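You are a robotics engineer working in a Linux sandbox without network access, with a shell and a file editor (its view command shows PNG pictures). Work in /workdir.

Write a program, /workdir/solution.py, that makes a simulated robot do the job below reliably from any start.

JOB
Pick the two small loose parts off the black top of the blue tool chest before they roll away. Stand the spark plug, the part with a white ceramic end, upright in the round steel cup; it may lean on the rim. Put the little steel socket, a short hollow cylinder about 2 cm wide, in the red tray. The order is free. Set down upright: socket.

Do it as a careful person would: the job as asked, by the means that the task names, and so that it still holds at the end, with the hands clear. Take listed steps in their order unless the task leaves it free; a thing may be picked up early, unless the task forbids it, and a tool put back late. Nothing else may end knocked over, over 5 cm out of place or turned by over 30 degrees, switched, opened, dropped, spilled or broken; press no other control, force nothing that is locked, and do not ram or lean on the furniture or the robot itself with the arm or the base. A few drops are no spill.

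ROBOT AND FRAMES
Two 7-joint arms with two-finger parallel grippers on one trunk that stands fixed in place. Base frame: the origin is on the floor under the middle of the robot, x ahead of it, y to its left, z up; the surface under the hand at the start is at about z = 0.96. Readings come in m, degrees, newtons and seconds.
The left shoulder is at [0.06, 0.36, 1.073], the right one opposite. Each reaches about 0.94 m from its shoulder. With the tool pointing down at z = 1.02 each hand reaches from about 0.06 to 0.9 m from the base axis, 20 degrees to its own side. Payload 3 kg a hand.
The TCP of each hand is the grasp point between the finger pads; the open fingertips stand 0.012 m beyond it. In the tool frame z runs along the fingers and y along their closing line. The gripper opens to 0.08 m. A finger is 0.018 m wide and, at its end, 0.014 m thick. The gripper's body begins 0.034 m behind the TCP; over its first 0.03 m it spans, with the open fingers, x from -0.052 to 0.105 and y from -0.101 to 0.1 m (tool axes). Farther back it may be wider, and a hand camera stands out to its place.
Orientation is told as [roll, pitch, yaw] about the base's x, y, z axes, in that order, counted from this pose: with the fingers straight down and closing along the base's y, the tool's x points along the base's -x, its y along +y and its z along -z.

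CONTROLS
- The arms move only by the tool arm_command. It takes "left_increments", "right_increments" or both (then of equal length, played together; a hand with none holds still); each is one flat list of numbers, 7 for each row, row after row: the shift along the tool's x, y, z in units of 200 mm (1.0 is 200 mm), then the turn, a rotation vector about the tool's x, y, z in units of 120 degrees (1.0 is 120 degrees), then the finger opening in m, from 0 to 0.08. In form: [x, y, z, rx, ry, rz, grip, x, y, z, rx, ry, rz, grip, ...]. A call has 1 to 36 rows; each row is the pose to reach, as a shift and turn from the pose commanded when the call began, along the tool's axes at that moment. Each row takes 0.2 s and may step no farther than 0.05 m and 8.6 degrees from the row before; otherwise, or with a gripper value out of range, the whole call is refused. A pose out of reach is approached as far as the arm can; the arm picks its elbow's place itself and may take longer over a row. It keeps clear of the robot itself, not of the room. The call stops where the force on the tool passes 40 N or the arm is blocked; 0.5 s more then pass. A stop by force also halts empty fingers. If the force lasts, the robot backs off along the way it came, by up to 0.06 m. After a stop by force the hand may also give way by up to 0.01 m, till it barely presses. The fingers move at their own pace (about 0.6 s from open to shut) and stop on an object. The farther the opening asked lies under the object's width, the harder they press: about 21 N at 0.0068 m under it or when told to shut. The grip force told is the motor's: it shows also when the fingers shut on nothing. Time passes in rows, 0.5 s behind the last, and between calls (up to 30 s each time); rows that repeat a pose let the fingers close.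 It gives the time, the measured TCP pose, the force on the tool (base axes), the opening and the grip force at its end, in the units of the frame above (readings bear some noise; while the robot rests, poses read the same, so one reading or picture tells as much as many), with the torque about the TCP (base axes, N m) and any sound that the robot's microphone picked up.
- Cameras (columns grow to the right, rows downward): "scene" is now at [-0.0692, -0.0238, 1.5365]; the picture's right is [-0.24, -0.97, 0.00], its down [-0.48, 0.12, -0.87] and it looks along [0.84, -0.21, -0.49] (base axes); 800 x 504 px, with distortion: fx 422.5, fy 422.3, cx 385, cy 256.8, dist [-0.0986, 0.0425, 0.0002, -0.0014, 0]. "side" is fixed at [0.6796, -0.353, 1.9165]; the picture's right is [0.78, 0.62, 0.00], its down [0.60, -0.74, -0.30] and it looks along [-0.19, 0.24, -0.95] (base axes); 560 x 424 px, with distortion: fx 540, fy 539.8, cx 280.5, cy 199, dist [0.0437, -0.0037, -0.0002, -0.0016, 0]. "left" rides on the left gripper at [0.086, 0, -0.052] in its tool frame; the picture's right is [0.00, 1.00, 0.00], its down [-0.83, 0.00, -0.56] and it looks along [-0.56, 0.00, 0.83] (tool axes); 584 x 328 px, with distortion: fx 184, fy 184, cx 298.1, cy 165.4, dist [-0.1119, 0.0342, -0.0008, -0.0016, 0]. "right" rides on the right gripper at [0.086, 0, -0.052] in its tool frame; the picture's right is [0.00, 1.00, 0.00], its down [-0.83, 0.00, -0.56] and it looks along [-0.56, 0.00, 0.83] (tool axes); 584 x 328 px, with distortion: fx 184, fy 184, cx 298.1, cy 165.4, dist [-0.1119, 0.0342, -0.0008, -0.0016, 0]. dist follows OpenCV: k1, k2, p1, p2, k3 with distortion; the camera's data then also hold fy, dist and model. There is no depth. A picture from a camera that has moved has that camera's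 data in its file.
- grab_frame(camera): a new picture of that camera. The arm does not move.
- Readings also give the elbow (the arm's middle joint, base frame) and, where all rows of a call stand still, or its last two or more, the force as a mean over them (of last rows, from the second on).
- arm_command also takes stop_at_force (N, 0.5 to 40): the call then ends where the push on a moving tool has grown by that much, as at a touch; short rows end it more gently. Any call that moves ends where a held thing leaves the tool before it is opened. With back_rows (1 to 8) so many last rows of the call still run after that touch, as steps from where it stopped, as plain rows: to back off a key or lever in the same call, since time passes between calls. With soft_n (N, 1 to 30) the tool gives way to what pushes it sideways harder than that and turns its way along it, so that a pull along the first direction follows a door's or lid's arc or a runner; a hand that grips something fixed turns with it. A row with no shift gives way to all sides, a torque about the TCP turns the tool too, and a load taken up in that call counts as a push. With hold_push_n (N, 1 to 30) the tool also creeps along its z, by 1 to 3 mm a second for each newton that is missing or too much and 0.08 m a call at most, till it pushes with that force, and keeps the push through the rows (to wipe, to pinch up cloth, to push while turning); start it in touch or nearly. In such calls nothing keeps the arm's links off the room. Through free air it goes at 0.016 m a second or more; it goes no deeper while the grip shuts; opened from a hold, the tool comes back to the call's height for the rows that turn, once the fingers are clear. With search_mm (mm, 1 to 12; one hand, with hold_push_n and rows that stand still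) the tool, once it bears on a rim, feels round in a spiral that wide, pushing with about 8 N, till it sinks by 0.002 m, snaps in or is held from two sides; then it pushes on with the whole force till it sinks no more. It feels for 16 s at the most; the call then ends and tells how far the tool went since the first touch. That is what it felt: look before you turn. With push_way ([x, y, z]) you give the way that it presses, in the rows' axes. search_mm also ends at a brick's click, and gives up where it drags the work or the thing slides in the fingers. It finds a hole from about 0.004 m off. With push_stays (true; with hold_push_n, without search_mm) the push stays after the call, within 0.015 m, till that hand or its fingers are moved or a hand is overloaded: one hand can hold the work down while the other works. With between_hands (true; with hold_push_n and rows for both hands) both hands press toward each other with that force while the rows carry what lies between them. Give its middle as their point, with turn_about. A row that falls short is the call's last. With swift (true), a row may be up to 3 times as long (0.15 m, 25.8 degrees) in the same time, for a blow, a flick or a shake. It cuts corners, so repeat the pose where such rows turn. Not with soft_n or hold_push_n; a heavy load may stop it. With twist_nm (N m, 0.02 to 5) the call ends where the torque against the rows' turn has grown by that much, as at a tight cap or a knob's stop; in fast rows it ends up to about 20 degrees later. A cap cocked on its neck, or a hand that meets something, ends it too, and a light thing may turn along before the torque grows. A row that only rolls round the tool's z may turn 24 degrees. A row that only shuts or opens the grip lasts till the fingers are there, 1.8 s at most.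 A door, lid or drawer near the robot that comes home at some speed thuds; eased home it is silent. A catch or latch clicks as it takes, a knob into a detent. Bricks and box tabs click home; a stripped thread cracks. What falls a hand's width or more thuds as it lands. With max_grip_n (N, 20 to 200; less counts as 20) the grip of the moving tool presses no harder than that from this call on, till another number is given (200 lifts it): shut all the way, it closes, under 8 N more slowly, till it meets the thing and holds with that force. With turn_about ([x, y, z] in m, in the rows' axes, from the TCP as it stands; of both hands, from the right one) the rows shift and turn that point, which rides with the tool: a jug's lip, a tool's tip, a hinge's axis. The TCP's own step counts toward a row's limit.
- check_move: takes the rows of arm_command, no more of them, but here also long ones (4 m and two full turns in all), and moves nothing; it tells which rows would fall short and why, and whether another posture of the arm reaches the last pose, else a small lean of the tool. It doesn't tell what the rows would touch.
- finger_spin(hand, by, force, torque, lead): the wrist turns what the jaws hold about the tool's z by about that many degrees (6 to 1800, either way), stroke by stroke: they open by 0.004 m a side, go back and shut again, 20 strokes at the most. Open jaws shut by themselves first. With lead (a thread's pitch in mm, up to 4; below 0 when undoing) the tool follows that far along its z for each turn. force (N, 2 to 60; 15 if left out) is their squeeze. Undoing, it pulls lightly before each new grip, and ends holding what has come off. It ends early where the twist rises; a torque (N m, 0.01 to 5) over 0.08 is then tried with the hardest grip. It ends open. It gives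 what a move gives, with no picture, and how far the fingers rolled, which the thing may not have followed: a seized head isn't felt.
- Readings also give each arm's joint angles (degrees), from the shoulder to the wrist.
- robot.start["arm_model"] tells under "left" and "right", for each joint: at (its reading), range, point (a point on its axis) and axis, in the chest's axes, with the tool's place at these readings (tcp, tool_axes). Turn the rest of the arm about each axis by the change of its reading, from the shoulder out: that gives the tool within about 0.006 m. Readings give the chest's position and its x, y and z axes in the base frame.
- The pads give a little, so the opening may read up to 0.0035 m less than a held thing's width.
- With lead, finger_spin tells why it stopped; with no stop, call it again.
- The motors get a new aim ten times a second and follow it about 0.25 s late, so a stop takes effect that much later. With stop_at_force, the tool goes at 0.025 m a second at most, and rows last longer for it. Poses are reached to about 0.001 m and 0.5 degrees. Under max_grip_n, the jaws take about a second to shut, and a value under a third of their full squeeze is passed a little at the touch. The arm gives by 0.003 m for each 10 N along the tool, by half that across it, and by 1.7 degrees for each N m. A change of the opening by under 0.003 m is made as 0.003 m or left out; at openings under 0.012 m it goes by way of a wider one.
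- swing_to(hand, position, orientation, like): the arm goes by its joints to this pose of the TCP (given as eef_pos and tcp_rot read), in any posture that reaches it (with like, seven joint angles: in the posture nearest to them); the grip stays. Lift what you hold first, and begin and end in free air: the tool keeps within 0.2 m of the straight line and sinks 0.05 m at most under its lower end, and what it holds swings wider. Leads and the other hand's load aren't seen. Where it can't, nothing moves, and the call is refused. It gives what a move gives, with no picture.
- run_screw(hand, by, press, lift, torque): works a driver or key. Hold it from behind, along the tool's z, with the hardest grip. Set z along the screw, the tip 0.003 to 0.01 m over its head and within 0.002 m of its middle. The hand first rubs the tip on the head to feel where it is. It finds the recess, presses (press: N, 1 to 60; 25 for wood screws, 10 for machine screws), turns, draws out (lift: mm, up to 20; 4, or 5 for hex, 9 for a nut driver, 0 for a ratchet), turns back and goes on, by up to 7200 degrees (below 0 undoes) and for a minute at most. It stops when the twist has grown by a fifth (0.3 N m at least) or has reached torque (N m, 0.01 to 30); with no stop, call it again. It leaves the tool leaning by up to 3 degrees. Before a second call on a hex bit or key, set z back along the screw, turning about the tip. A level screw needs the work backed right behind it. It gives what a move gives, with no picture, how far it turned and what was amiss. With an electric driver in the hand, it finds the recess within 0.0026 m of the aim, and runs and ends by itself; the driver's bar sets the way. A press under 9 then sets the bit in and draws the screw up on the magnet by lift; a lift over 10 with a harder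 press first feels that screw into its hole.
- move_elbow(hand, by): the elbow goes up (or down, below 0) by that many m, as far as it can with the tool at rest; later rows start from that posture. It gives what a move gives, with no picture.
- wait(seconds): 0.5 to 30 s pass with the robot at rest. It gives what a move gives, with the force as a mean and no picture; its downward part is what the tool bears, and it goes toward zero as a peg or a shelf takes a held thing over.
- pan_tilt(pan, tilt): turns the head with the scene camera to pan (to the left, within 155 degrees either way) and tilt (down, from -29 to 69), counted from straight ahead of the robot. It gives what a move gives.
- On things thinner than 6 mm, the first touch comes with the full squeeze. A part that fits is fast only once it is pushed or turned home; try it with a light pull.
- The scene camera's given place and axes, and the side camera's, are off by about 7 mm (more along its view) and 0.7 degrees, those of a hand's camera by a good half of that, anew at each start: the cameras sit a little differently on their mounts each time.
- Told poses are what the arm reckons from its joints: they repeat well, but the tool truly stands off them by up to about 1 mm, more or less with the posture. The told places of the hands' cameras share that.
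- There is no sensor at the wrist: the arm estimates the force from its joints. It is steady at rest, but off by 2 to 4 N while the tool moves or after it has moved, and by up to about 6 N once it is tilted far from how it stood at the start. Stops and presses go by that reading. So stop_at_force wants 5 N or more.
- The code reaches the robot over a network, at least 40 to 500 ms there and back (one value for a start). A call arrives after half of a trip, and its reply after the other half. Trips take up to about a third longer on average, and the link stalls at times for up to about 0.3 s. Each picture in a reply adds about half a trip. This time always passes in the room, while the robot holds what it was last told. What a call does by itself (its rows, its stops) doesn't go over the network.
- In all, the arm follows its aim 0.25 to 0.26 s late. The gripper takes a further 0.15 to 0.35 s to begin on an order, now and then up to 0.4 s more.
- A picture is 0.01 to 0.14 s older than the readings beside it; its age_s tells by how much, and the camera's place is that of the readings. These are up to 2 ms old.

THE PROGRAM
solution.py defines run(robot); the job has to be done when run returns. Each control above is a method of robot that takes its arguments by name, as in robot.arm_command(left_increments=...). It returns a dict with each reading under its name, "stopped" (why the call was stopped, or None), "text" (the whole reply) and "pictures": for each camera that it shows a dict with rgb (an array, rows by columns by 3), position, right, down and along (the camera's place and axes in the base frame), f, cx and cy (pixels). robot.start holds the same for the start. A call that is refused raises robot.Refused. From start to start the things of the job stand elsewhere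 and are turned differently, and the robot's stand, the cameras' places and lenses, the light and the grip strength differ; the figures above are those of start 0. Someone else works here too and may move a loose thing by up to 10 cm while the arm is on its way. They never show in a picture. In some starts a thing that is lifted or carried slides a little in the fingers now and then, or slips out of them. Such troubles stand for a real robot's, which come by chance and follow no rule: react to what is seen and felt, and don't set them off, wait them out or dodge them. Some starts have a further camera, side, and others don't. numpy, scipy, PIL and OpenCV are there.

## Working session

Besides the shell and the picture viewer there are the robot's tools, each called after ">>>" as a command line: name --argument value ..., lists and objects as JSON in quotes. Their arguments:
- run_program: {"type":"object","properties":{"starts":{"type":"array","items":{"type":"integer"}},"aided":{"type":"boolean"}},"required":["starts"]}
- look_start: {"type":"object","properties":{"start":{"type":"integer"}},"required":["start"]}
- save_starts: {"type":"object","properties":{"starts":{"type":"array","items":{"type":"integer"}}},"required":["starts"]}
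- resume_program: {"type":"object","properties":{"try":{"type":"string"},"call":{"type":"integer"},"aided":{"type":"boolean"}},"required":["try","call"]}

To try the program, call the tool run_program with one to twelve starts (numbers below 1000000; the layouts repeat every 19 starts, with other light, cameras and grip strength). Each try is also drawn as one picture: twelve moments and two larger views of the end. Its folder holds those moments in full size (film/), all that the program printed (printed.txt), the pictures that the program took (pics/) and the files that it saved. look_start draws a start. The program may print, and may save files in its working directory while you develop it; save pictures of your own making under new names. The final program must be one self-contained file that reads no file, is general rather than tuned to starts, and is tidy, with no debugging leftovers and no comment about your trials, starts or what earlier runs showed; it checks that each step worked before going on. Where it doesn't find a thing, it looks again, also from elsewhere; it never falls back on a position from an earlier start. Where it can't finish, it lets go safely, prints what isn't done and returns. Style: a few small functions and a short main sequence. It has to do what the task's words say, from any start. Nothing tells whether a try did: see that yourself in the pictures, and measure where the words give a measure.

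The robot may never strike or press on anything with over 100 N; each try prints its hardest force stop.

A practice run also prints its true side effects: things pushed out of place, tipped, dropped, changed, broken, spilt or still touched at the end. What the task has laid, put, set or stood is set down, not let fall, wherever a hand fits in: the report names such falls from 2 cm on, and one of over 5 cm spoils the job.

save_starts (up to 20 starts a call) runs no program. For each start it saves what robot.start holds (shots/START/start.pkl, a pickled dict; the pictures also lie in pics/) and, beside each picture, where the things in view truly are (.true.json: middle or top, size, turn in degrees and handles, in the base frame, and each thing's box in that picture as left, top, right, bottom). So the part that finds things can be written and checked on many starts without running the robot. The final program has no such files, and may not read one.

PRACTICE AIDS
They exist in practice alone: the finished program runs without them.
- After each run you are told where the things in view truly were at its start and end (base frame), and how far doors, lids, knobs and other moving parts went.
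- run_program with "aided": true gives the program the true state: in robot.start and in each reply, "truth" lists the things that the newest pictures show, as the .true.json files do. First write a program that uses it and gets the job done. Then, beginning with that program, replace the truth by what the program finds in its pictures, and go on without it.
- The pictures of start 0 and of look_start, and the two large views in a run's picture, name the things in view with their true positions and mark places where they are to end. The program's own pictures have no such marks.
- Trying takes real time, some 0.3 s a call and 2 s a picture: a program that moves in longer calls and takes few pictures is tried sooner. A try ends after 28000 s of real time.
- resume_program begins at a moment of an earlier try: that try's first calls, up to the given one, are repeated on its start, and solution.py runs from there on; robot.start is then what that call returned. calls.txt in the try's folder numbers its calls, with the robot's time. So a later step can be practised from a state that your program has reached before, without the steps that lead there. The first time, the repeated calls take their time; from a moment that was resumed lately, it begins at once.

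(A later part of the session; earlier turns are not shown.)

View /workdir/dev/z.png

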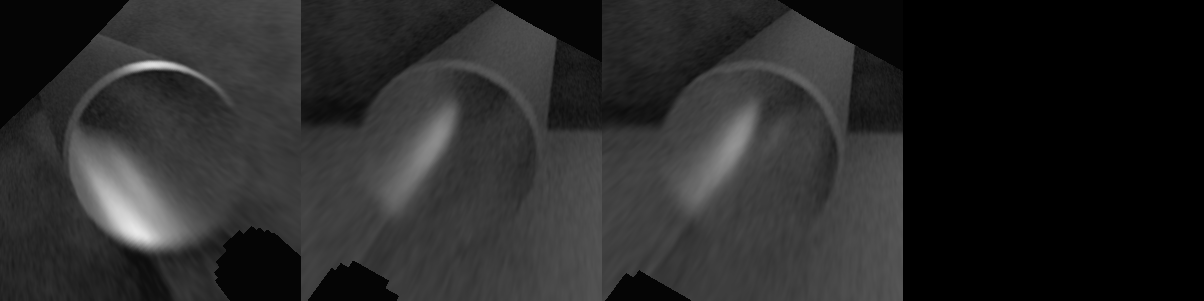

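```bash
cd /workdir; ls; wc -l src/*; cat dev/build.sh; cat src/1_head.py
```

```text
dev
old
pics
runs
shots
solution.py
src
start0
   71 src/1_head.py
  168 src/2_vision.py
  211 src/3_motion.py
  123 src/4_plan.py
  206 src/5_job.py
  779 total
#!/bin/bash
# usage: build.sh [extra files appended]
cd /workdir; cat src/[0-9]_*.py "$@" > solution.py
"""Stand the spark plug in the steel cup and the socket in the red tray."""
from collections import namedtuple
from itertools import islice, product

import cv2
import numpy as np
from scipy.spatial import cKDTree
from scipy.spatial.distance import cdist
from scipy.spatial.transform import Rotation

# Sizes of the things, in metres. The chest stands in a corner of the room.
MAT = 0.96
CHEST_SIZE, CHEST_RIM, RIGHT_WALL_GAP = (0.46, 0.68), 0.014, 0.11
TRAY_SIZE, BLOCK_SIZE, BOX_HEIGHT = (0.13, 0.105), (0.085, 0.055), 0.022
CUP_RADIUS, CUP_HEIGHT, FLOOR = 0.034, 0.06, 0.004
LENGTH = {"plug": 0.082, "socket": 0.028}
RADIUS = {"plug": 0.009, "socket": 0.0093}
MOST_SLANT = {"plug": 15, "socket": 20}
HOME = {"socket": "tray", "plug": "cup"}

UP = np.array([0.0, 0.0, 1.0])
TOOL_DOWN = np.diag([-1.0, 1.0, -1.0])

Thing = namedtuple("Thing", "centre axis")
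Pose = namedtuple("Pose", "place axes")


class Setback(Exception):
    """A step did not work out; look again and retry."""


def heading(degrees):
    return np.array([np.cos(np.radians(degrees)), np.sin(np.radians(degrees)), 0.0])


def unit(vector):
    return vector / np.linalg.norm(vector)


def turn(axis, degrees):
    return Rotation.from_rotvec(axis * degrees, degrees=True).as_matrix()


def tool_axes(yaw, pitch=0.0):
    """Fingers down and closing level; a positive pitch raises the camera's side."""
    return Rotation.from_euler("yz", [pitch, yaw], degrees=True).as_matrix() @ TOOL_DOWN


def bearing(vector):
    return np.degrees(np.arctan2(vector[1], vector[0]))


def raised(pose, by):
    return Pose(pose.place + UP * by, pose.axes)


def standing(thing):
    return thing.axis[2] > 0.7


def lying(thing):
    return abs(thing.axis[2]) < 0.7


def grip_width(name, held):
    return LENGTH[name] if abs(held.axis[1]) > 0.7 else 2 * RADIUS[name] if name == "socket" else 0.012


def flat_distance(a, b):
    return np.linalg.norm(a[:2] - b[:2])
```

```bash
cd /workdir; cat src/2_vision.py
```

```text
# ---------------------------------------------------------------- seeing

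class View:
    """A picture as layers of whiteness and colour, and the camera that took it."""

    def __init__(self, picture, shift=0.0, in_front=()):
        self.picture, self.in_front = picture, list(in_front)
        self.place = np.array(picture["position"]) + shift
        self.axes = np.array([picture[key] for key in ("right", "down", "along")])
        levels = np.log(cv2.GaussianBlur(picture["rgb"].astype(np.float32) + 4, (0, 0), 0.6))
        levels -= np.median(levels - levels[..., 1:2], axis=(0, 1))
        red, green, blue = np.moveaxis(cv2.GaussianBlur(levels, (0, 0), 0.8), 2, 0)
        self.layers = {"white": levels.min(axis=2), "red": np.clip(red - green, 0.1, 0.7),
                       "blue": np.clip(blue - red, 0.1, 0.7), "brown": np.clip(2 * (green - blue), 0.1, 0.7)}

    def pixels(self, points):
        local = (points - self.place) @ self.axes.T
        x, y = np.moveaxis(local[..., :2] / np.maximum(local[..., 2:], 1e-3), -1, 0)
        k1, k2, p1, p2, k3 = self.picture["dist"]
        r2 = np.minimum(x * x + y * y, 5)
        bulge = 1 + r2 * (k1 + r2 * (k2 + r2 * k3))
        skew = 2 * (p1 * y + p2 * x) * (r2 < 5)
        return np.float32([self.picture["cx"] + self.picture["f"] * (x * (bulge + skew) + p2 * r2),
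                           self.picture["cy"] + self.picture["fy"] * (y * (bulge + skew) + p1 * r2)]).clip(-2000, 3000)

    def sample(self, layer, points, in_front=()):
        """A layer's values at a table of points in the room, and how sharply each point is seen."""
        free = np.ones_like(self.layers[layer])
        for body in (*self.in_front, *in_front):
            cv2.fillConvexPoly(free, cv2.convexHull(np.int32(self.pixels(body).T.copy())), 0)
        u, v = self.pixels(points)
        rays = points - self.place
        sharpness = (0.01 * np.abs(rays[..., 2]) / np.linalg.norm(rays, axis=-1) ** 3) ** 2
        return cv2.remap(self.layers[layer], u, v, cv2.INTER_CUBIC, borderMode=cv2.BORDER_REPLICATE), \
            sharpness * (cv2.remap(free, u, v, cv2.INTER_LINEAR) > 0.99)


def hand_bodies(pose, opening):
    """The corners of those parts of a hand that its own camera sees."""
    finger = [(x, opening / 2 + y, z) for x in (-0.01, 0.011) for y, z in ((-0.001, 0.012), (0.016, 0.012), (0.03, -0.03), (0, -0.03))]
    palm = [(0.02, y, z) for y in np.linspace(-0.2, 0.2, 9) for z in (-0.03, -0.07)]
    return [pose.place + np.array(body) @ pose.axes.T for body in (finger, np.multiply(finger, (1, -1, 1)), palm)]


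def edge_pairs(corners, inward, outward, spacing):
    """Pairs of points, one within and one without, along a line of corners that runs clockwise."""
    pairs = []
    for start, end in zip(np.array(corners), np.array(corners[1:])):
        normal = unit(np.array([start[1] - end[1], end[0] - start[0]]))
        count = max(round(np.linalg.norm(end - start) / spacing), 1)
        pairs += [(middle - normal * inward, middle + normal * outward)
                  for middle in np.linspace(start, end, 2 * count + 1)[1::2]]
    return pairs


def box_pairs(size, inward, outward, spacing):
    return edge_pairs(np.multiply([(-1, -1), (-1, 1), (1, 1), (1, -1), (-1, -1)], size) / 2, inward, outward, spacing)


def ring_pairs(light, dark, count):
    return [(heading(a)[:2] * light, heading(a)[:2] * dark) for a in np.arange(count) * 360 / count]


def camera_error(picture, pose, opening):
    """How far a hand's camera is off its told place, from the light stripes on the two fingers."""
    stripe = edge_pairs([(0.0084, -0.005), (0.0084, 0.0098), (0.014, 0.0098), (0.014, -0.006), (0.0255, -0.023)], 0.0012, 0.0012, 0.002)
    points = np.array([(0.0095, side * (opening / 2 + y), z) for half in zip(*stripe) for y, z in half for side in (-1, 1)])
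    view, best = View(picture), np.zeros(3)
    for step in (0.002, 0.0006, 0.0002):
        errors = best + step * np.array(list(product(range(-8, 9), repeat=3)))
        white = view.sample("white", pose.place + (points - errors[:, None]) @ pose.axes.T)[0]
        best = errors[np.tanh(np.subtract(*np.split(white, 2, axis=1)) / 0.6).mean(axis=1).argmax()]
    return best


def plug_pairs():
    """The plug's thread, body and ceramic against the mat, and the ceramic against the metal at both its ends."""
    flanks = [(s, 0.0025, 0.0105) for s in (-0.032, -0.023)] + [(s, 0.004, 0.014) for s in (-0.014, -0.006)]
    flanks += [(s, 0.003, 0.0105) for s in np.linspace(0.002, 0.031, 7)]
    return ([((s, side * light), (s, side * dark)) for s, light, dark in flanks for side in (-1, 1)]
            + [pair for t in (-0.003, 0, 0.003) for pair in (((0.031, t), (0.038, 2 * t)), ((0.002, t), (-0.005, t)))])


# How a thing looks from above: pairs of a stronger and a weaker point in one layer at one height, their usual
# contrast, the steps and turns to search in, and the least share of the pairs that has to fit.
Pattern = namedtuple("Pattern", "layer height pairs contrast step turns least")
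PATTERNS = {
    "chest": Pattern("blue", 0.012, box_pairs(CHEST_SIZE, 0.004, 0.006, 0.03) + box_pairs(CHEST_SIZE, 0.004, -0.03, 0.06),
                     0.3, 0.004, range(-15, 16, 3), 0.35),
    "tray": Pattern("red", 0.014, box_pairs(TRAY_SIZE, 0.008, 0.01, 0.012), 0.3, 0.003, range(0, 180, 10), 0.65),
    "block": Pattern("brown", 0.014, box_pairs(BLOCK_SIZE, 0.008, 0.01, 0.012), 0.3, 0.003, range(0, 180, 10), 0.65),
    "cup": Pattern("white", CUP_HEIGHT, ring_pairs(0.034, 0.0385, 32) + ring_pairs(0.034, 0.03, 16), 0.4, 0.0015, [0], 0.5),
    "lying plug": Pattern("white", 0.009, plug_pairs(), 1.0, 0.002, range(0, 360, 10), 0.6),
    "standing plug": Pattern("white", 0.06, ring_pairs(0.003, 0.011, 16), 1.0, 0.002, [0], 0.5),
    "lying socket": Pattern("white", 0.016, box_pairs((0.027, 0.017), 0.003, 0.004, 0.004), 0.6, 0.002, range(0, 180, 15), 0.8),
    "standing socket": Pattern("white", 0.028, ring_pairs(0.008, 0.0118, 16) + ring_pairs(0.008, 0.003, 8), 0.4, 0.001, [0], 0.65),
}


def from_above(views, layer, height, centre, reach, step, in_front=()):
    """A level grid of places, and a layer on it, taken mostly from the sharpest view."""
    xs, ys = (middle + np.arange(-half, half + 1) * step for middle, half in zip(centre, np.int32(np.broadcast_to(reach, 2) / step)))
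    places = np.stack(np.meshgrid(xs, ys, [height], indexing="ij"), axis=-1)[:, :, 0]
    values, weights = np.swapaxes([view.sample(layer, places, in_front) for view in views], 0, 1)
    total = weights.sum(axis=0)
    return places, np.float32((values * weights).sum(axis=0) / np.where(total > 0, total, np.nan))


def match(views, pattern, centre, reach, step, turns, in_front):
    """The share of a pattern's pairs that fit where it fits best, that place, and the turn."""
    rim = int(np.linalg.norm(pattern.pairs, axis=2).max() / step) + 2
    places, image = from_above(views, pattern.layer, centre[2], centre, np.add(reach, rim * step), step, in_front)
    places = places[rim:-rim, rim:-rim]
    rows, columns = places.shape[:2]
    scores = np.zeros((len(turns), rows, columns), np.float32)
    for score, angle in zip(scores, turns):
        for (a, b), (c, d) in np.int32(np.rint(np.array(pattern.pairs) @ turn(UP, angle)[:2, :2].T / step)) + rim:
            vote = np.tanh((image[a:a + rows, b:b + columns] - image[c:c + rows, d:d + columns]) / pattern.contrast)
            score += cv2.patchNaNs(vote, 0) / len(pattern.pairs)
    best = np.unravel_index(scores.argmax(), scores.shape)
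    weights = np.exp((scores - scores[best]) / 0.02) * (np.linalg.norm(places - places[best[1:]], axis=2) < 0.015)
    weights *= (np.abs(np.subtract(turns, turns[best[0]])) < 16)[:, None, None]
    return float(scores[best]), np.average(places, (0, 1), weights.sum(axis=0)), np.average(turns, weights=weights.sum(axis=(1, 2)))


def find(views, look, centre, reach, floor=MAT, in_front=()):
    """How well, and where, a pattern is seen within some reach of a place."""
    pattern = PATTERNS[look]
    centre = np.r_[centre[:2], floor + pattern.height]
    _, centre, angle = match(views, pattern, centre, reach, pattern.step, pattern.turns, in_front)
    turns = angle + np.linspace(-1, 1, 9) * np.diff(pattern.turns)[0] if len(pattern.turns) > 1 else [0]
    score, centre, angle = match(views, pattern, centre, 3 * pattern.step, pattern.step / 4, turns, in_front)
    return score, Thing(centre, heading(angle))


def lies_in(holder, things, place):
    """Whether a place is over the floor of the tray or the cup."""
    if holder not in things:
        return False
    offset, axis = place - things[holder].centre, things[holder].axis
    if holder == "cup":
        return np.linalg.norm(offset[:2]) < CUP_RADIUS
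    return abs(offset @ axis) < TRAY_SIZE[0] / 2 and abs(offset @ np.cross(UP, axis)) < TRAY_SIZE[1] / 2


def locate(views, things, name, centre, reach):
    """A thing as it is seen near a place; None if it isn't seen there."""
    if name not in HOME:
        score, thing = find(views, name, centre, reach)
        return thing if score > PATTERNS[name].least else None
    in_front = [outline(n, things[n]) for n in ("cup", "plug") if n != name and n in things and np.max(reach) > 0.02]
    best, sighting = 0, None
    for look in ("lying plug",) if name == "plug" else ("lying socket", "standing socket"):
        score, thing = find(views, look, centre, reach, MAT, in_front)
        floor = MAT + FLOOR * lies_in("tray", things, thing.centre)
        if floor > MAT:
            score, thing = find(views, look, thing.centre, 0.008, floor, in_front)
        score = (score - PATTERNS[look].least) / (1 - PATTERNS[look].least)
        if score > best:
            best, sighting = score, resting_on(name, Thing(np.r_[thing.centre[:2], floor], thing.axis if "lying" in look else UP))
    return sighting


def plug_stands(view, place):
    """Whether, seen from above, the plug's ceramic shows at the height of the cup's rim near a place."""
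    return find([view], "standing plug", place, 0.022)[0] > PATTERNS["standing plug"].least
```

```bash
cd /workdir; cat src/3_motion.py
```

```text
# ---------------------------------------------------------------- clearance

def rectangle(thing, size, height):
    """Points along the edge of a level rectangle."""
    t = np.linspace(-0.5, 0.5, int(max(size) / 0.004))
    edge = np.vstack([np.c_[t, 0 * t + s] for s in (-0.5, 0.5)] + [np.c_[0 * t + s, t] for s in (-0.5, 0.5)]) * size
    return np.r_[thing.centre[:2], MAT + height] + edge @ np.array([thing.axis, np.cross(UP, thing.axis)])


def outline(name, thing):
    """Points on those parts of a thing that a hand could run into."""
    circle = np.array([heading(a) for a in range(0, 360, 6)])
    if name == "chest":
        return rectangle(thing, np.subtract(CHEST_SIZE, 0.014), CHEST_RIM)
    if name == "tray":
        return rectangle(thing, TRAY_SIZE, BOX_HEIGHT)
    if name == "block":
        return np.vstack([rectangle(thing, np.multiply(BLOCK_SIZE, k), BOX_HEIGHT) for k in (1, 0.7, 0.4, 0.1)])
    if name == "cup":
        return np.vstack([np.r_[thing.centre[:2], MAT + h] + circle * (CUP_RADIUS - (CUP_HEIGHT - h) / 8)
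                          for h in np.arange(CUP_HEIGHT, 0.01, -0.008)])
    ring = Rotation.align_vectors(thing.axis, UP)[0].apply(circle[::6] * RADIUS[name])
    return np.vstack([thing.centre + ring + thing.axis * s * LENGTH[name] for s in np.linspace(-0.5, 0.5, 12)])


def finger_balls(opening):
    """Balls (x, y, z, radius) in the tool frame that fill the two fingers."""
    return np.array([(x, side * (opening / 2 + y), z, 0.003)
                     for z in np.arange(0.009, -0.034, -0.006) for x in (-0.007, 0, 0.007) for side in (-1, 1)
                     for y in np.linspace(0.003, 0.011 + (0.009 - z) / 3.3, 3)])


HAND_BALLS = np.array(
    [(x, y, -0.044, 0.01) for x in (-0.014, 0, 0.014) for y in np.linspace(-0.092, 0.092, 19)]
    + [(x, y, z, 0.02) for x in (-0.013, 0.013) for y in np.linspace(-0.084, 0.084, 9) for z in (-0.062, -0.085, -0.11)]
    + [(-0.038, y, z, 0.015) for y in (-0.03, -0.015, 0, 0.015, 0.03) for z in (-0.058, -0.075)]
    + [(0.093, 0, -0.063, 0.019), (0.072, 0, -0.08, 0.012), (0.052, 0, -0.094, 0.012)]
    + [(0, 0, z, 0.05) for z in (-0.13, -0.16, -0.19, -0.22, -0.245)])
IDLE_HAND = np.array([(0, 0, -0.05, 0.115), (0, 0, -0.12, 0.115), (0, 0, -0.2, 0.08)])


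def held_balls(name, held):
    return np.array([(*(held.centre + held.axis * s * (LENGTH[name] - RADIUS[name])), RADIUS[name])
                     for s in np.linspace(-0.5, 0.5, 9)])


def balls_at(poses, balls):
    return np.vstack([np.c_[pose.place + balls[:, :3] @ pose.axes.T, balls[:, 3]] for pose in poses])


class Room:
    """The walls, the mat, the idle arm and the things that are in the way."""

    def __init__(self, things, idle_arm, ignore=None):
        self.chest = things["chest"]
        self.tree = cKDTree(np.vstack([outline(n, t) for n, t in things.items() if n != ignore]))
        self.idle = np.vstack([idle_arm.link_balls(idle_arm.joints), balls_at([idle_arm.pose], IDLE_HAND)])

    def gap(self, balls):
        """The least free distance round some balls."""
        centres, radii = balls[:, :3], balls[:, 3]
        offset = centres - self.chest.centre
        free = [CHEST_SIZE[0] / 2 - offset @ self.chest.axis,
                CHEST_SIZE[1] / 2 + RIGHT_WALL_GAP + offset @ np.cross(UP, self.chest.axis),
                self.tree.query(centres, distance_upper_bound=radii.max() + 0.03)[0],
                (cdist(centres, self.idle[:, :3]) - self.idle[:, 3]).min(axis=1) - 0.03]
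        return (np.min(free, axis=0) - radii).min()

    def hand_gap(self, poses, tips):
        """The same for the hand. The fingers and the mat are known best, so less room counts for more there."""
        hand = balls_at(poses, HAND_BALLS)
        return min(self.gap(hand), 2 * self.gap(balls_at(poses, tips)), 2 * (hand[:, 2] - hand[:, 3] - MAT).min())


# ---------------------------------------------------------------- arms

def as_vector(pose):
    """Place, swing of the fingers from straight down, and yaw about them."""
    normal = np.cross(-UP, pose.axes[:, 2])
    swing = normal * np.arctan2(np.linalg.norm(normal), -pose.axes[2, 2]) / max(np.linalg.norm(normal), 1e-9)
    twist = Rotation.from_rotvec(-swing).as_matrix() @ pose.axes @ TOOL_DOWN
    return np.r_[pose.place, swing[:2], np.arctan2(twist[1, 0], twist[0, 0])]


def between(start, end, step, long_way=False):
    """Poses from start to end, each within one row of the last."""
    a, b = as_vector(start), as_vector(end)
    yaw = (b[5] - a[5] + np.pi) % (2 * np.pi) - np.pi
    b[5] = a[5] + yaw - long_way * np.sign(yaw) * 2 * np.pi
    turning = np.linalg.norm(b[3:5] - a[3:5]) + abs(b[5] - a[5])
    count = int(max(np.linalg.norm(b[:3] - a[:3]) / step, turning / np.radians(7.5))) + 1
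    v = np.linspace(a, b, count + 1)[1:]
    turns = Rotation.from_rotvec(np.c_[v[:, 3:5], np.zeros(count)]) * Rotation.from_rotvec(np.outer(v[:, 5], UP))
    return [Pose(place, axes @ TOOL_DOWN) for place, axes in zip(v[:, :3], turns.as_matrix())]


class Arm:
    """One arm: its readings, a model to rehearse moves with, and its commands."""

    def __init__(self, robot, side):
        self.robot, self.side, self.opening, self.camera_errors = robot, side, 0.08, []
        self.holds, self.held = None, None
        model, origin, axes = robot.start["arm_model"][side], robot.start["chest position"], np.array(robot.start["chest axes"])
        self.zero, self.limits = np.radians(model["at"]), np.radians(model["range"])
        self.points, self.axes = origin + np.array(model["point"]) @ axes, np.array([unit(a) for a in model["axis"] @ axes])
        self.tool = Pose(origin + np.array(model["tcp"]) @ axes, (np.array(model["tool_axes"]) @ axes).T)
        self.skews = np.array([np.cross(np.eye(3), axis) for axis in self.axes])
        self.read(robot.start)

    def read(self, reply):
        turned = Rotation.from_euler("xyz", reply[self.side + "_tcp_rot"], degrees=True).as_matrix()
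        self.pose = Pose(np.array(reply[self.side + "_eef_pos"]), turned @ TOOL_DOWN)
        self.joints = np.radians(reply[self.side + "_joint angles"])
        self.gap = reply[self.side + "_finger_gap"]
        return reply

    def chain(self, joints):
        """The tool's pose, and a point on and the direction of each joint's axis."""
        change = (joints - self.zero)[:, None, None]
        turns = np.eye(3) + np.sin(change) * self.skews + (1 - np.cos(change)) * (self.skews @ self.skews)
        total, shift, points, axes = np.eye(3), np.zeros(3), [], []
        for point, axis, joint_turn in zip(self.points, self.axes, turns):
            points.append(total @ point + shift)
            axes.append(total @ axis)
            total = total @ joint_turn
            shift = points[-1] - total @ point
        return Pose(total @ self.tool.place + shift, total @ self.tool.axes), np.array(points), np.array(axes)

    def link_balls(self, joints):
        _, points, axes = self.chain(joints)
        elbow, wrist = points[3], points[4]
        return np.array([(*(elbow + axes[3] * s), 0.07) for s in (-0.06, 0, 0.06)]
                        + [(*(elbow + (wrist - elbow) * s), 0.07) for s in (0.3, 0.5)]
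                        + [(*(wrist + (elbow - wrist) * s + axes[5] * t), 0.055) for s in (0, 0.25) for t in (-0.075, 0, 0.075)])

    def slack(self, joints):
        """Degrees to spare before a joint nears its limit, or the elbow or wrist gets too straight."""
        to_limit = np.degrees(np.min([joints - self.limits[:, 0], self.limits[:, 1] - joints]))
        return min(to_limit - 9, np.degrees(joints[3]) - 37, np.degrees(joints[5]) - 20)

    def track(self, joints, poses):
        """The joint angles along some poses; None if one is out of easy reach."""
        way, least = [], min(0, self.slack(joints) - 1)
        for goal in poses:
            for _ in range(3):
                pose, points, axes = self.chain(joints)
                skew = goal.axes @ pose.axes.T
                error = np.r_[goal.place - pose.place, (skew - skew.T)[[2, 0, 1], [1, 2, 0]] / 2]
                jacobian = np.hstack([np.cross(axes, pose.place - points), axes]).T
                joints = joints + jacobian.T @ np.linalg.solve(jacobian @ jacobian.T + 1e-5 * np.eye(6), error)
            if self.slack(joints) < least or np.linalg.norm(error) > 0.002:
                return None
            way.append(joints)
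        return way

    def tips(self):
        """Balls in the tool frame that fill the fingers and what they hold."""
        if self.holds:
            return np.vstack([finger_balls(self.gap), held_balls(self.holds, self.held)])
        return finger_balls(self.opening)

    def carried(self, pose):
        return Thing(pose.place + pose.axes @ self.held.centre, pose.axes @ self.held.axis)

    def command(self, poses, **options):
        """Play poses as rows; tells why the arm was stopped, if it was."""
        for first in range(0, len(poses), 36):
            place, axes = self.pose
            rows = [np.r_[axes.T @ (pose.place - place) / 0.2,
                          Rotation.from_matrix(axes.T @ pose.axes).as_rotvec(degrees=True) / 120, self.opening]
                    for pose in poses[first:first + 36]]
            reply = self.read(self.robot.arm_command(**{self.side + "_increments": np.ravel(rows).tolist()}, **options))
            if self.holds and self.gap < grip_width(self.holds, self.held) - 0.007:
                lost, self.holds = self.holds, None
                raise Setback(f"the {lost} is not in the fingers")
            if reply["stopped"]:
                return reply["stopped"]
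        return None

    def follow(self, poses):
        """Move through free air, and check the arrival."""
        stopped = self.command(poses)
        if stopped or np.linalg.norm(self.pose.place - poses[-1].place) > 0.006:
            raise Setback(f"the {self.side} arm did not get there ({stopped})")

    def lower(self, pose):
        """Go slowly to a pose, but no farther than a light touch; tells how far short it ended."""
        self.command(between(self.pose, pose, 0.003), stop_at_force=5)
        return self.pose.place[2] - pose.place[2]

    def grip(self, opening):
        self.opening = opening
        self.command([self.pose] * 2)


def rehearse(arm, room, joints, stops, tips, margin):
    """Rows through some stops that keep clear of everything, and the last joint angles; or None."""
    rows = []
    for start, end in zip(stops, stops[1:]):
        for long_way in (False, True) if np.trace(start.axes.T @ end.axes) < 1.5 else (False,):
            leg = between(start, end, 0.03, long_way)
            way = arm.track(joints, leg)
            if (way and room.gap(np.vstack([arm.link_balls(q) for q in way])) > margin
                    and room.hand_gap(between(start, end, 0.008, long_way), tips) > margin):
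                break
        else:
            return None
        rows, joints = rows + leg + [end] * (len(leg) > 1), way[-1]
    return rows, joints
```

```bash
cd /workdir; cat src/4_plan.py; cat src/5_job.py
```

```text
# ---------------------------------------------------------------- planning

HOVER, REACH_OPENING, MARGINS = 0.075, 0.044, (0.012, 0.005)
YAWS = sorted(range(-165, 195, 15), key=abs)


def grasps(name, thing, to_stand):
    """Ways to take a thing, the best first. To stand a lying one up, the hand leans over its top end."""
    reach = LENGTH[name] / 2 - min(0.014, LENGTH[name] / 4)
    if not lying(thing):
        pitches = (0, -10, -20, 10, -30) if standing(thing) else (-25, -30, -20)
        return [Pose(thing.centre + UP * reach, tool_axes(yaw, pitch)) for pitch in pitches for yaw in YAWS]
    if to_stand:
        ways = [(0, 0, pitch, reach) for pitch in (45, 40, 35, 30, 25)]
    else:
        sides, shifts = ((0, 180, 90, -90), (0, 0.006, -0.006)) if name == "socket" else ((0, 180), (0.012, -0.025, 0.025))
        ways = [(side, skew, pitch, shift) for skew in (0, 22, -22) for pitch in (0, -15, 15, -30) for shift in shifts for side in sides]
    poses = []
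    for side, skew, pitch, shift in ways:
        axes = tool_axes(bearing(thing.axis) + side + skew, pitch)
        height = 0.002 + 0.012 * abs(axes[2, 2]) + 0.009 * abs(axes[2, 0]) - RADIUS[name]
        poses.append(Pose(thing.centre + heading(bearing(thing.axis) + side % 180) * shift + UP * height, axes))
    return poses


def in_tool(pose, thing):
    """Where a thing lies in the fingers once they have closed on it."""
    middle, axis = np.array([1.0, 0.0, 1.0]), thing.axis @ pose.axes
    return Thing((thing.centre - pose.place) @ pose.axes * middle, unit(axis * (middle if abs(axis[1]) < 0.7 else 1 - middle)))


def resting_poses(name, held, spots):
    """Poses that rest a held thing on one of some spots, at most so aslant that it settles as wanted."""
    def slant(pitch):
        return round(abs(np.degrees(np.arccos(np.clip((tool_axes(0, pitch) @ held.axis)[2], -1, 1)) - np.arccos(spots[0].axis[2]))))

    for pitch in sorted(range(-55, 50, 5), key=lambda pitch: (slant(pitch), abs(pitch))):
        if slant(pitch) <= MOST_SLANT[name]:
            axis = tool_axes(0, pitch) @ held.axis
            height = LENGTH[name] / 2 * abs(axis[2]) + RADIUS[name] * np.linalg.norm(axis[:2])
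            for spot in spots:
                for yaw in YAWS if standing(spot) else [bearing(spot.axis) - bearing(axis)]:
                    yield Pose(spot.centre + UP * height - tool_axes(yaw, pitch) @ held.centre, tool_axes(yaw, pitch))


def home_spots(things, name):
    """Where on the floor of the cup or the tray a part is to stand."""
    holder = things[HOME[name]]
    return [Thing(np.r_[(holder.centre + holder.axis * shift)[:2], MAT + FLOOR], UP)
            for shift in ((0,) if name == "plug" else (0, 0.025, -0.025))]


def free_spots(things, name):
    """Spots on the mat, well away from the other things, to stand or lay a part on; the nearest first."""
    chest, thing = things["chest"], things[name]
    others = cKDTree(np.vstack([outline(n, t) for n, t in things.items() if n != name])[:, :2])
    grid = [np.r_[(chest.centre + chest.axis * x + np.cross(UP, chest.axis) * y)[:2], MAT]
            for x in np.arange(-0.16, 0.11, 0.04) for y in np.arange(-0.24, 0.25, 0.04)]
    axes = [UP] if standing(thing) else [heading(yaw) for yaw in (0, 45, -45, 90, -90, 135, -135, 180)]
    spots = [Thing(place, axis) for place in grid for axis in axes if others.query(place[:2])[0] > 0.045 + LENGTH[name] / 2]
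    return sorted(spots, key=lambda spot: flat_distance(spot.centre, thing.centre) - 0.03 * spot.axis @ thing.axis)


def resting_on(name, spot):
    return Thing(spot.centre + UP * (RADIUS[name] if lying(spot) else LENGTH[name] / 2), spot.axis)


def route(arm, room, joints, start, goal, tips, margin, hover=HOVER):
    """Rows up, across and to `hover` over a goal, and the joint angles at the goal; or None."""
    if room.hand_gap([goal], tips) < margin:
        return None
    over = raised(goal, hover)
    leaving = min(margin, room.hand_gap([start], tips) - 0.002)
    for height, extra in ((0.09, 0), (0.13, 0.04), (0.17, 0.08), (0, 0)):
        lifted = raised(start, max(0, MAT + height - start.place[2]))
        up = rehearse(arm, room, joints, [start, lifted], tips, leaving)
        across = up and rehearse(arm, room, up[1], [lifted, raised(over, extra), over], tips, margin)
        down = across and rehearse(arm, room, across[1], [over, goal], tips, margin)
        if down:
            return up[0] + across[0], down[1]
    return None


def plan_drop(arm, room, joints, start, name, held, spots, margins=MARGINS):
    """The first resting pose that a held thing can be brought to, and the rows to just over it; or None."""
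    tips = np.vstack([finger_balls(grip_width(name, held) + 0.008), held_balls(name, held)])
    for margin in margins:
        for goal in resting_poses(name, held, spots):
            way = route(arm, room, joints, start, goal, tips, margin)
            if way:
                return goal, way[0]
    return None


def plan_pick(arms, things, name, spots, margins=MARGINS):
    """An arm, a grasp and the rows to just over it, from which one of the spots can be reached; or None."""
    tips = finger_balls(REACH_OPENING)
    nearest = sorted(arms, key=lambda arm: flat_distance(arm.points[0], things[name].centre))
    for margin, (arm, idle) in product(margins, (nearest, nearest[::-1])):
        room, failures = Room(things, idle, ignore=name), 0
        for grasp in grasps(name, things[name], standing(spots[0])):
            way = failures < 5 and route(arm, room, arm.joints, arm.pose, grasp, tips, margin)
            if way and plan_drop(arm, room, way[1], grasp, name, in_tool(grasp, things[name]), spots, [margin]):
                return arm, grasp, way[0]
            failures += bool(way)
    return None


def plan_move(arms, things, name):
    """A pick that leads home, or else a pick and a spot on the mat from which the way home is open."""
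    homes = home_spots(things, name)
    pick = plan_pick(arms, things, name, homes)
    if pick:
        return pick, None
    stopovers = (spot for spot in free_spots(things, name)[:120]
                 if plan_pick(arms, {**things, name: resting_on(name, spot)}, name, homes, MARGINS[:1]))
    for spot in islice(stopovers, 8):
        pick = plan_pick(arms, things, name, [spot])
        if pick:
            return pick, spot
    raise Setback(f"there is no safe way to take the {name}")


# ---------------------------------------------------------------- the job

class Cell:
    """The two arms, and what is known of the things on the chest."""

    def __init__(self, robot):
        self.robot, self.arms, self.things = robot, [Arm(robot, "left"), Arm(robot, "right")], {}

    def room(self, arm, ignore=None):
        return Room(self.things, self.arms[arm is self.arms[0]], ignore or arm.holds)

    def move(self, arm, poses):
        """Go to the first of some poses that can be reached safely; tells whether there was one."""
        room = self.room(arm)
        for margin, pose in product(MARGINS, poses):
            way = route(arm, room, arm.joints, arm.pose, pose, arm.tips(), margin, hover=0)
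            if way:
                arm.follow(way[0])
                return True
        return False

    def park(self, arm):
        """Take a hand up and out of the way, and bring its elbow back to the top."""
        side = 1 if arm.side == "left" else -1
        rests = [Pose(np.array([x, side * y, 1.28]), tool_axes(yaw)) for yaw in (0, 60, -60) for x, y in ((0.45, 0.39), (0.52, 0.36), (0.58, 0.3))]
        if self.move(arm, rests) and abs(arm.joints[2]) > np.radians(10) and not arm.holds:
            arm.read(self.robot.swing_to(hand=arm.side, position=rests[0].place.tolist(), orientation=[0, 0, 0], like=[0, -29, 0, 116, 0, 92, 0]))

    def shoot(self, arm):
        return self.robot.grab_frame(camera=arm.side)["pictures"][arm.side], arm.pose

    def view(self, arm, picture, pose):
        in_front = hand_bodies(pose, arm.gap) + ([outline(arm.holds, arm.carried(pose))] if arm.holds else [])
        return View(picture, pose.axes @ np.median(arm.camera_errors or [np.zeros(3)], axis=0), in_front)

    def note(self, name, thing):
        """Keep a sighting. A lying socket's ends look alike, so its top stays where it was thought to be."""
        if name == "socket" and lying(thing):
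            before = self.things.get(name)
            top = before.axis if before and lying(before) else heading(0)
            thing = Thing(thing.centre, thing.axis * np.copysign(1, thing.axis @ top))
        self.things[name] = thing

    def done(self, name):
        thing = self.things.get(name)
        return bool(thing) and standing(thing) and lies_in(HOME[name], self.things, thing.centre)


def find_chest(cell):
    """Find the chest roughly in the first pictures, else by turning the head."""
    pictures = list(cell.robot.start["pictures"].values())
    for pan in (-15, 15, -40, None):
        chest = locate([View(picture) for picture in pictures], {}, "chest", np.array([0.65, -0.1]), 0.3)
        if chest:
            cell.things["chest"] = chest
            return
        if pan is not None:
            cell.robot.pan_tilt(pan=pan, tilt=35)
            pictures = [cell.robot.grab_frame(camera="scene")["pictures"]["scene"]]
    raise Setback("the tool chest is not in sight")


def tour(cell, arm, yaw):
    """Pictures of one half of the chest's top, from a hand that passes over it."""
    chest, shots = cell.things["chest"], []
    if not arm.holds:
        arm.opening = 0.08
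    for ahead in (-0.16, -0.04, 0.08):
        place = chest.centre + chest.axis * ahead + np.cross(UP, chest.axis) * (0.16 if arm.side == "left" else -0.16)
        if cell.move(arm, [Pose(np.r_[place[:2], MAT + 0.16] - heading(0) * back, tool_axes(yaw)) for back in (0, 0.04)]):
            shots.append(cell.shoot(arm))
            if not arm.holds and not yaw:
                arm.camera_errors.append(camera_error(*shots[-1], arm.gap))
    cell.park(arm)
    return [cell.view(arm, *shot) for shot in shots]


def survey(cell):
    """Find everything on the chest anew; what isn't seen is looked for from other sides."""
    if "chest" not in cell.things:
        find_chest(cell)
    for arm in cell.arms[::-1]:
        cell.park(arm)
    wanted = [name for name in ("tray", "block", "cup", "plug", "socket") if all(arm.holds != name for arm in cell.arms)]
    for yaw in (0, 50, -50):
        views = [view for arm in cell.arms for view in tour(cell, arm, yaw)]
        chest = cell.things["chest"] = locate(views, {}, "chest", cell.things["chest"].centre, 0.03) or cell.things["chest"]
        for name in list(wanted):
            thing = locate(views, cell.things, name, chest.centre, np.divide(CHEST_SIZE, 2) - 0.012)
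            if thing:
                cell.note(name, thing)
                wanted.remove(name)
        if "plug" in wanted and "plug" in cell.things and standing(cell.things["plug"]):
            wanted.remove("plug")
        if set(wanted) <= {"block"}:
            return
    for name in wanted:
        cell.things.pop(name, None)


def look_at(cell, arm, name):
    """Look at a thing from where the hand is, and at what stands round it; tells how far things have moved."""
    views, moved = [cell.view(arm, *cell.shoot(arm))], 0.0
    for other in [n for n in ("tray", "block", "cup") if n in cell.things and n != name] + [name]:
        before = cell.things[other]
        if other == "plug" and standing(before):
            thing = plug_stands(views[0], before.centre) and before
        else:
            thing = locate(views, cell.things, other, before.centre, 0.012) or locate(views, cell.things, other, before.centre, 0.12)
        if other == name and not thing:
            raise Setback(f"the {name} is not where it was")
        if other == name or (thing and flat_distance(thing.centre, before.centre) > 0.015):
            cell.note(other, thing)
            moved = max(moved, flat_distance(thing.centre, before.centre))
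    return moved


def inspect(cell, name):
    """Look at a part from nearly straight above; tells whether it stands where it should."""
    thing = cell.things[name]
    over = thing.centre + UP * (LENGTH[name] / 2 + 0.05)
    poses = [Pose(over + heading(yaw) * 0.06, tool_axes(yaw)) for yaw in YAWS]
    for arm in sorted(cell.arms, key=lambda arm: np.linalg.norm(arm.pose.place - over)):
        if cell.move(arm, poses):
            look_at(cell, arm, name)
            cell.park(arm)
            return cell.done(name)
        cell.park(arm)
    raise Setback(f"the {name} cannot be looked at")


def pick_up(cell, name):
    """Take a part; tells with which arm, and where on the mat it has to go first, if anywhere."""
    for _ in range(5):
        (arm, grasp, rows), stopover = plan_move(cell.arms, cell.things, name)
        idle = cell.arms[arm is cell.arms[0]]
        if idle.pose.place[2] < 1.2:
            cell.park(idle)
            continue
        held = in_tool(grasp, cell.things[name])
        arm.opening = REACH_OPENING
        arm.follow(rows)
        before = cell.things[name]
        if look_at(cell, arm, name) > 0.004 or before.axis @ cell.things[name].axis < 0.99:
            continue
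        grasp = Pose(grasp.place + cell.things[name].centre - before.centre, grasp.axes)
        arm.follow(between(arm.pose, raised(grasp, 0.025), 0.015))
        if look_at(cell, arm, name) > 0.006:
            continue
        if arm.lower(grasp) > 0.004:
            raise Setback(f"the fingers met something beside the {name}")
        arm.holds, arm.held = name, held
        arm.grip(0.0)
        return arm, stopover
    raise Setback(f"the {name} does not lie still")


def set_down(cell, arm, stopover):
    """Bring a held part home or to a spot on the mat, lower it till it touches, and let go."""
    name = arm.holds
    for _ in range(4):
        spots = [stopover] if stopover else home_spots(cell.things, name)
        drop = plan_drop(arm, cell.room(arm), arm.joints, arm.pose, name, arm.held, spots)
        if not drop:
            raise Setback(f"there is no safe way to put the {name} down")
        goal, rows = drop
        arm.follow(rows)
        if stopover or look_at(cell, arm, HOME[name]) < 0.005:
            break
    else:
        raise Setback(f"the {HOME[name]} does not stand still")
    if arm.lower(raised(goal, -0.008)) > 0.028:
        raise Setback(f"the {name} met something on the way down")
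    centre, arm.holds = arm.carried(arm.pose).centre, None
    cell.things[name] = resting_on(name, Thing(np.r_[centre[:2], spots[0].centre[2]], spots[0].axis))
    arm.grip(grip_width(name, arm.held) + 0.01)
    arm.follow(between(arm.pose, raised(goal, HOVER), 0.015))


def bring_home(cell, name):
    if name not in cell.things or HOME[name] not in cell.things:
        raise Setback(f"the {name} or the {HOME[name]} is not in sight")
    for _ in range(5):
        holder = [arm for arm in cell.arms if arm.holds == name]
        if holder or not cell.done(name):
            set_down(cell, *((holder[0], None) if holder else pick_up(cell, name)))
        if inspect(cell, name):
            return
    raise Setback(f"the {name} does not stay in the {HOME[name]}")


def run(robot):
    cell = Cell(robot)
    for _ in range(8):
        try:
            survey(cell)
            bring_home(cell, "socket")
            bring_home(cell, "plug")
            if inspect(cell, "socket"):
                print("The plug stands in the cup and the socket in the tray.")
                return
        except (Setback, robot.Refused) as trouble:
            print("Looking again:", trouble)
    print("Not done")
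```

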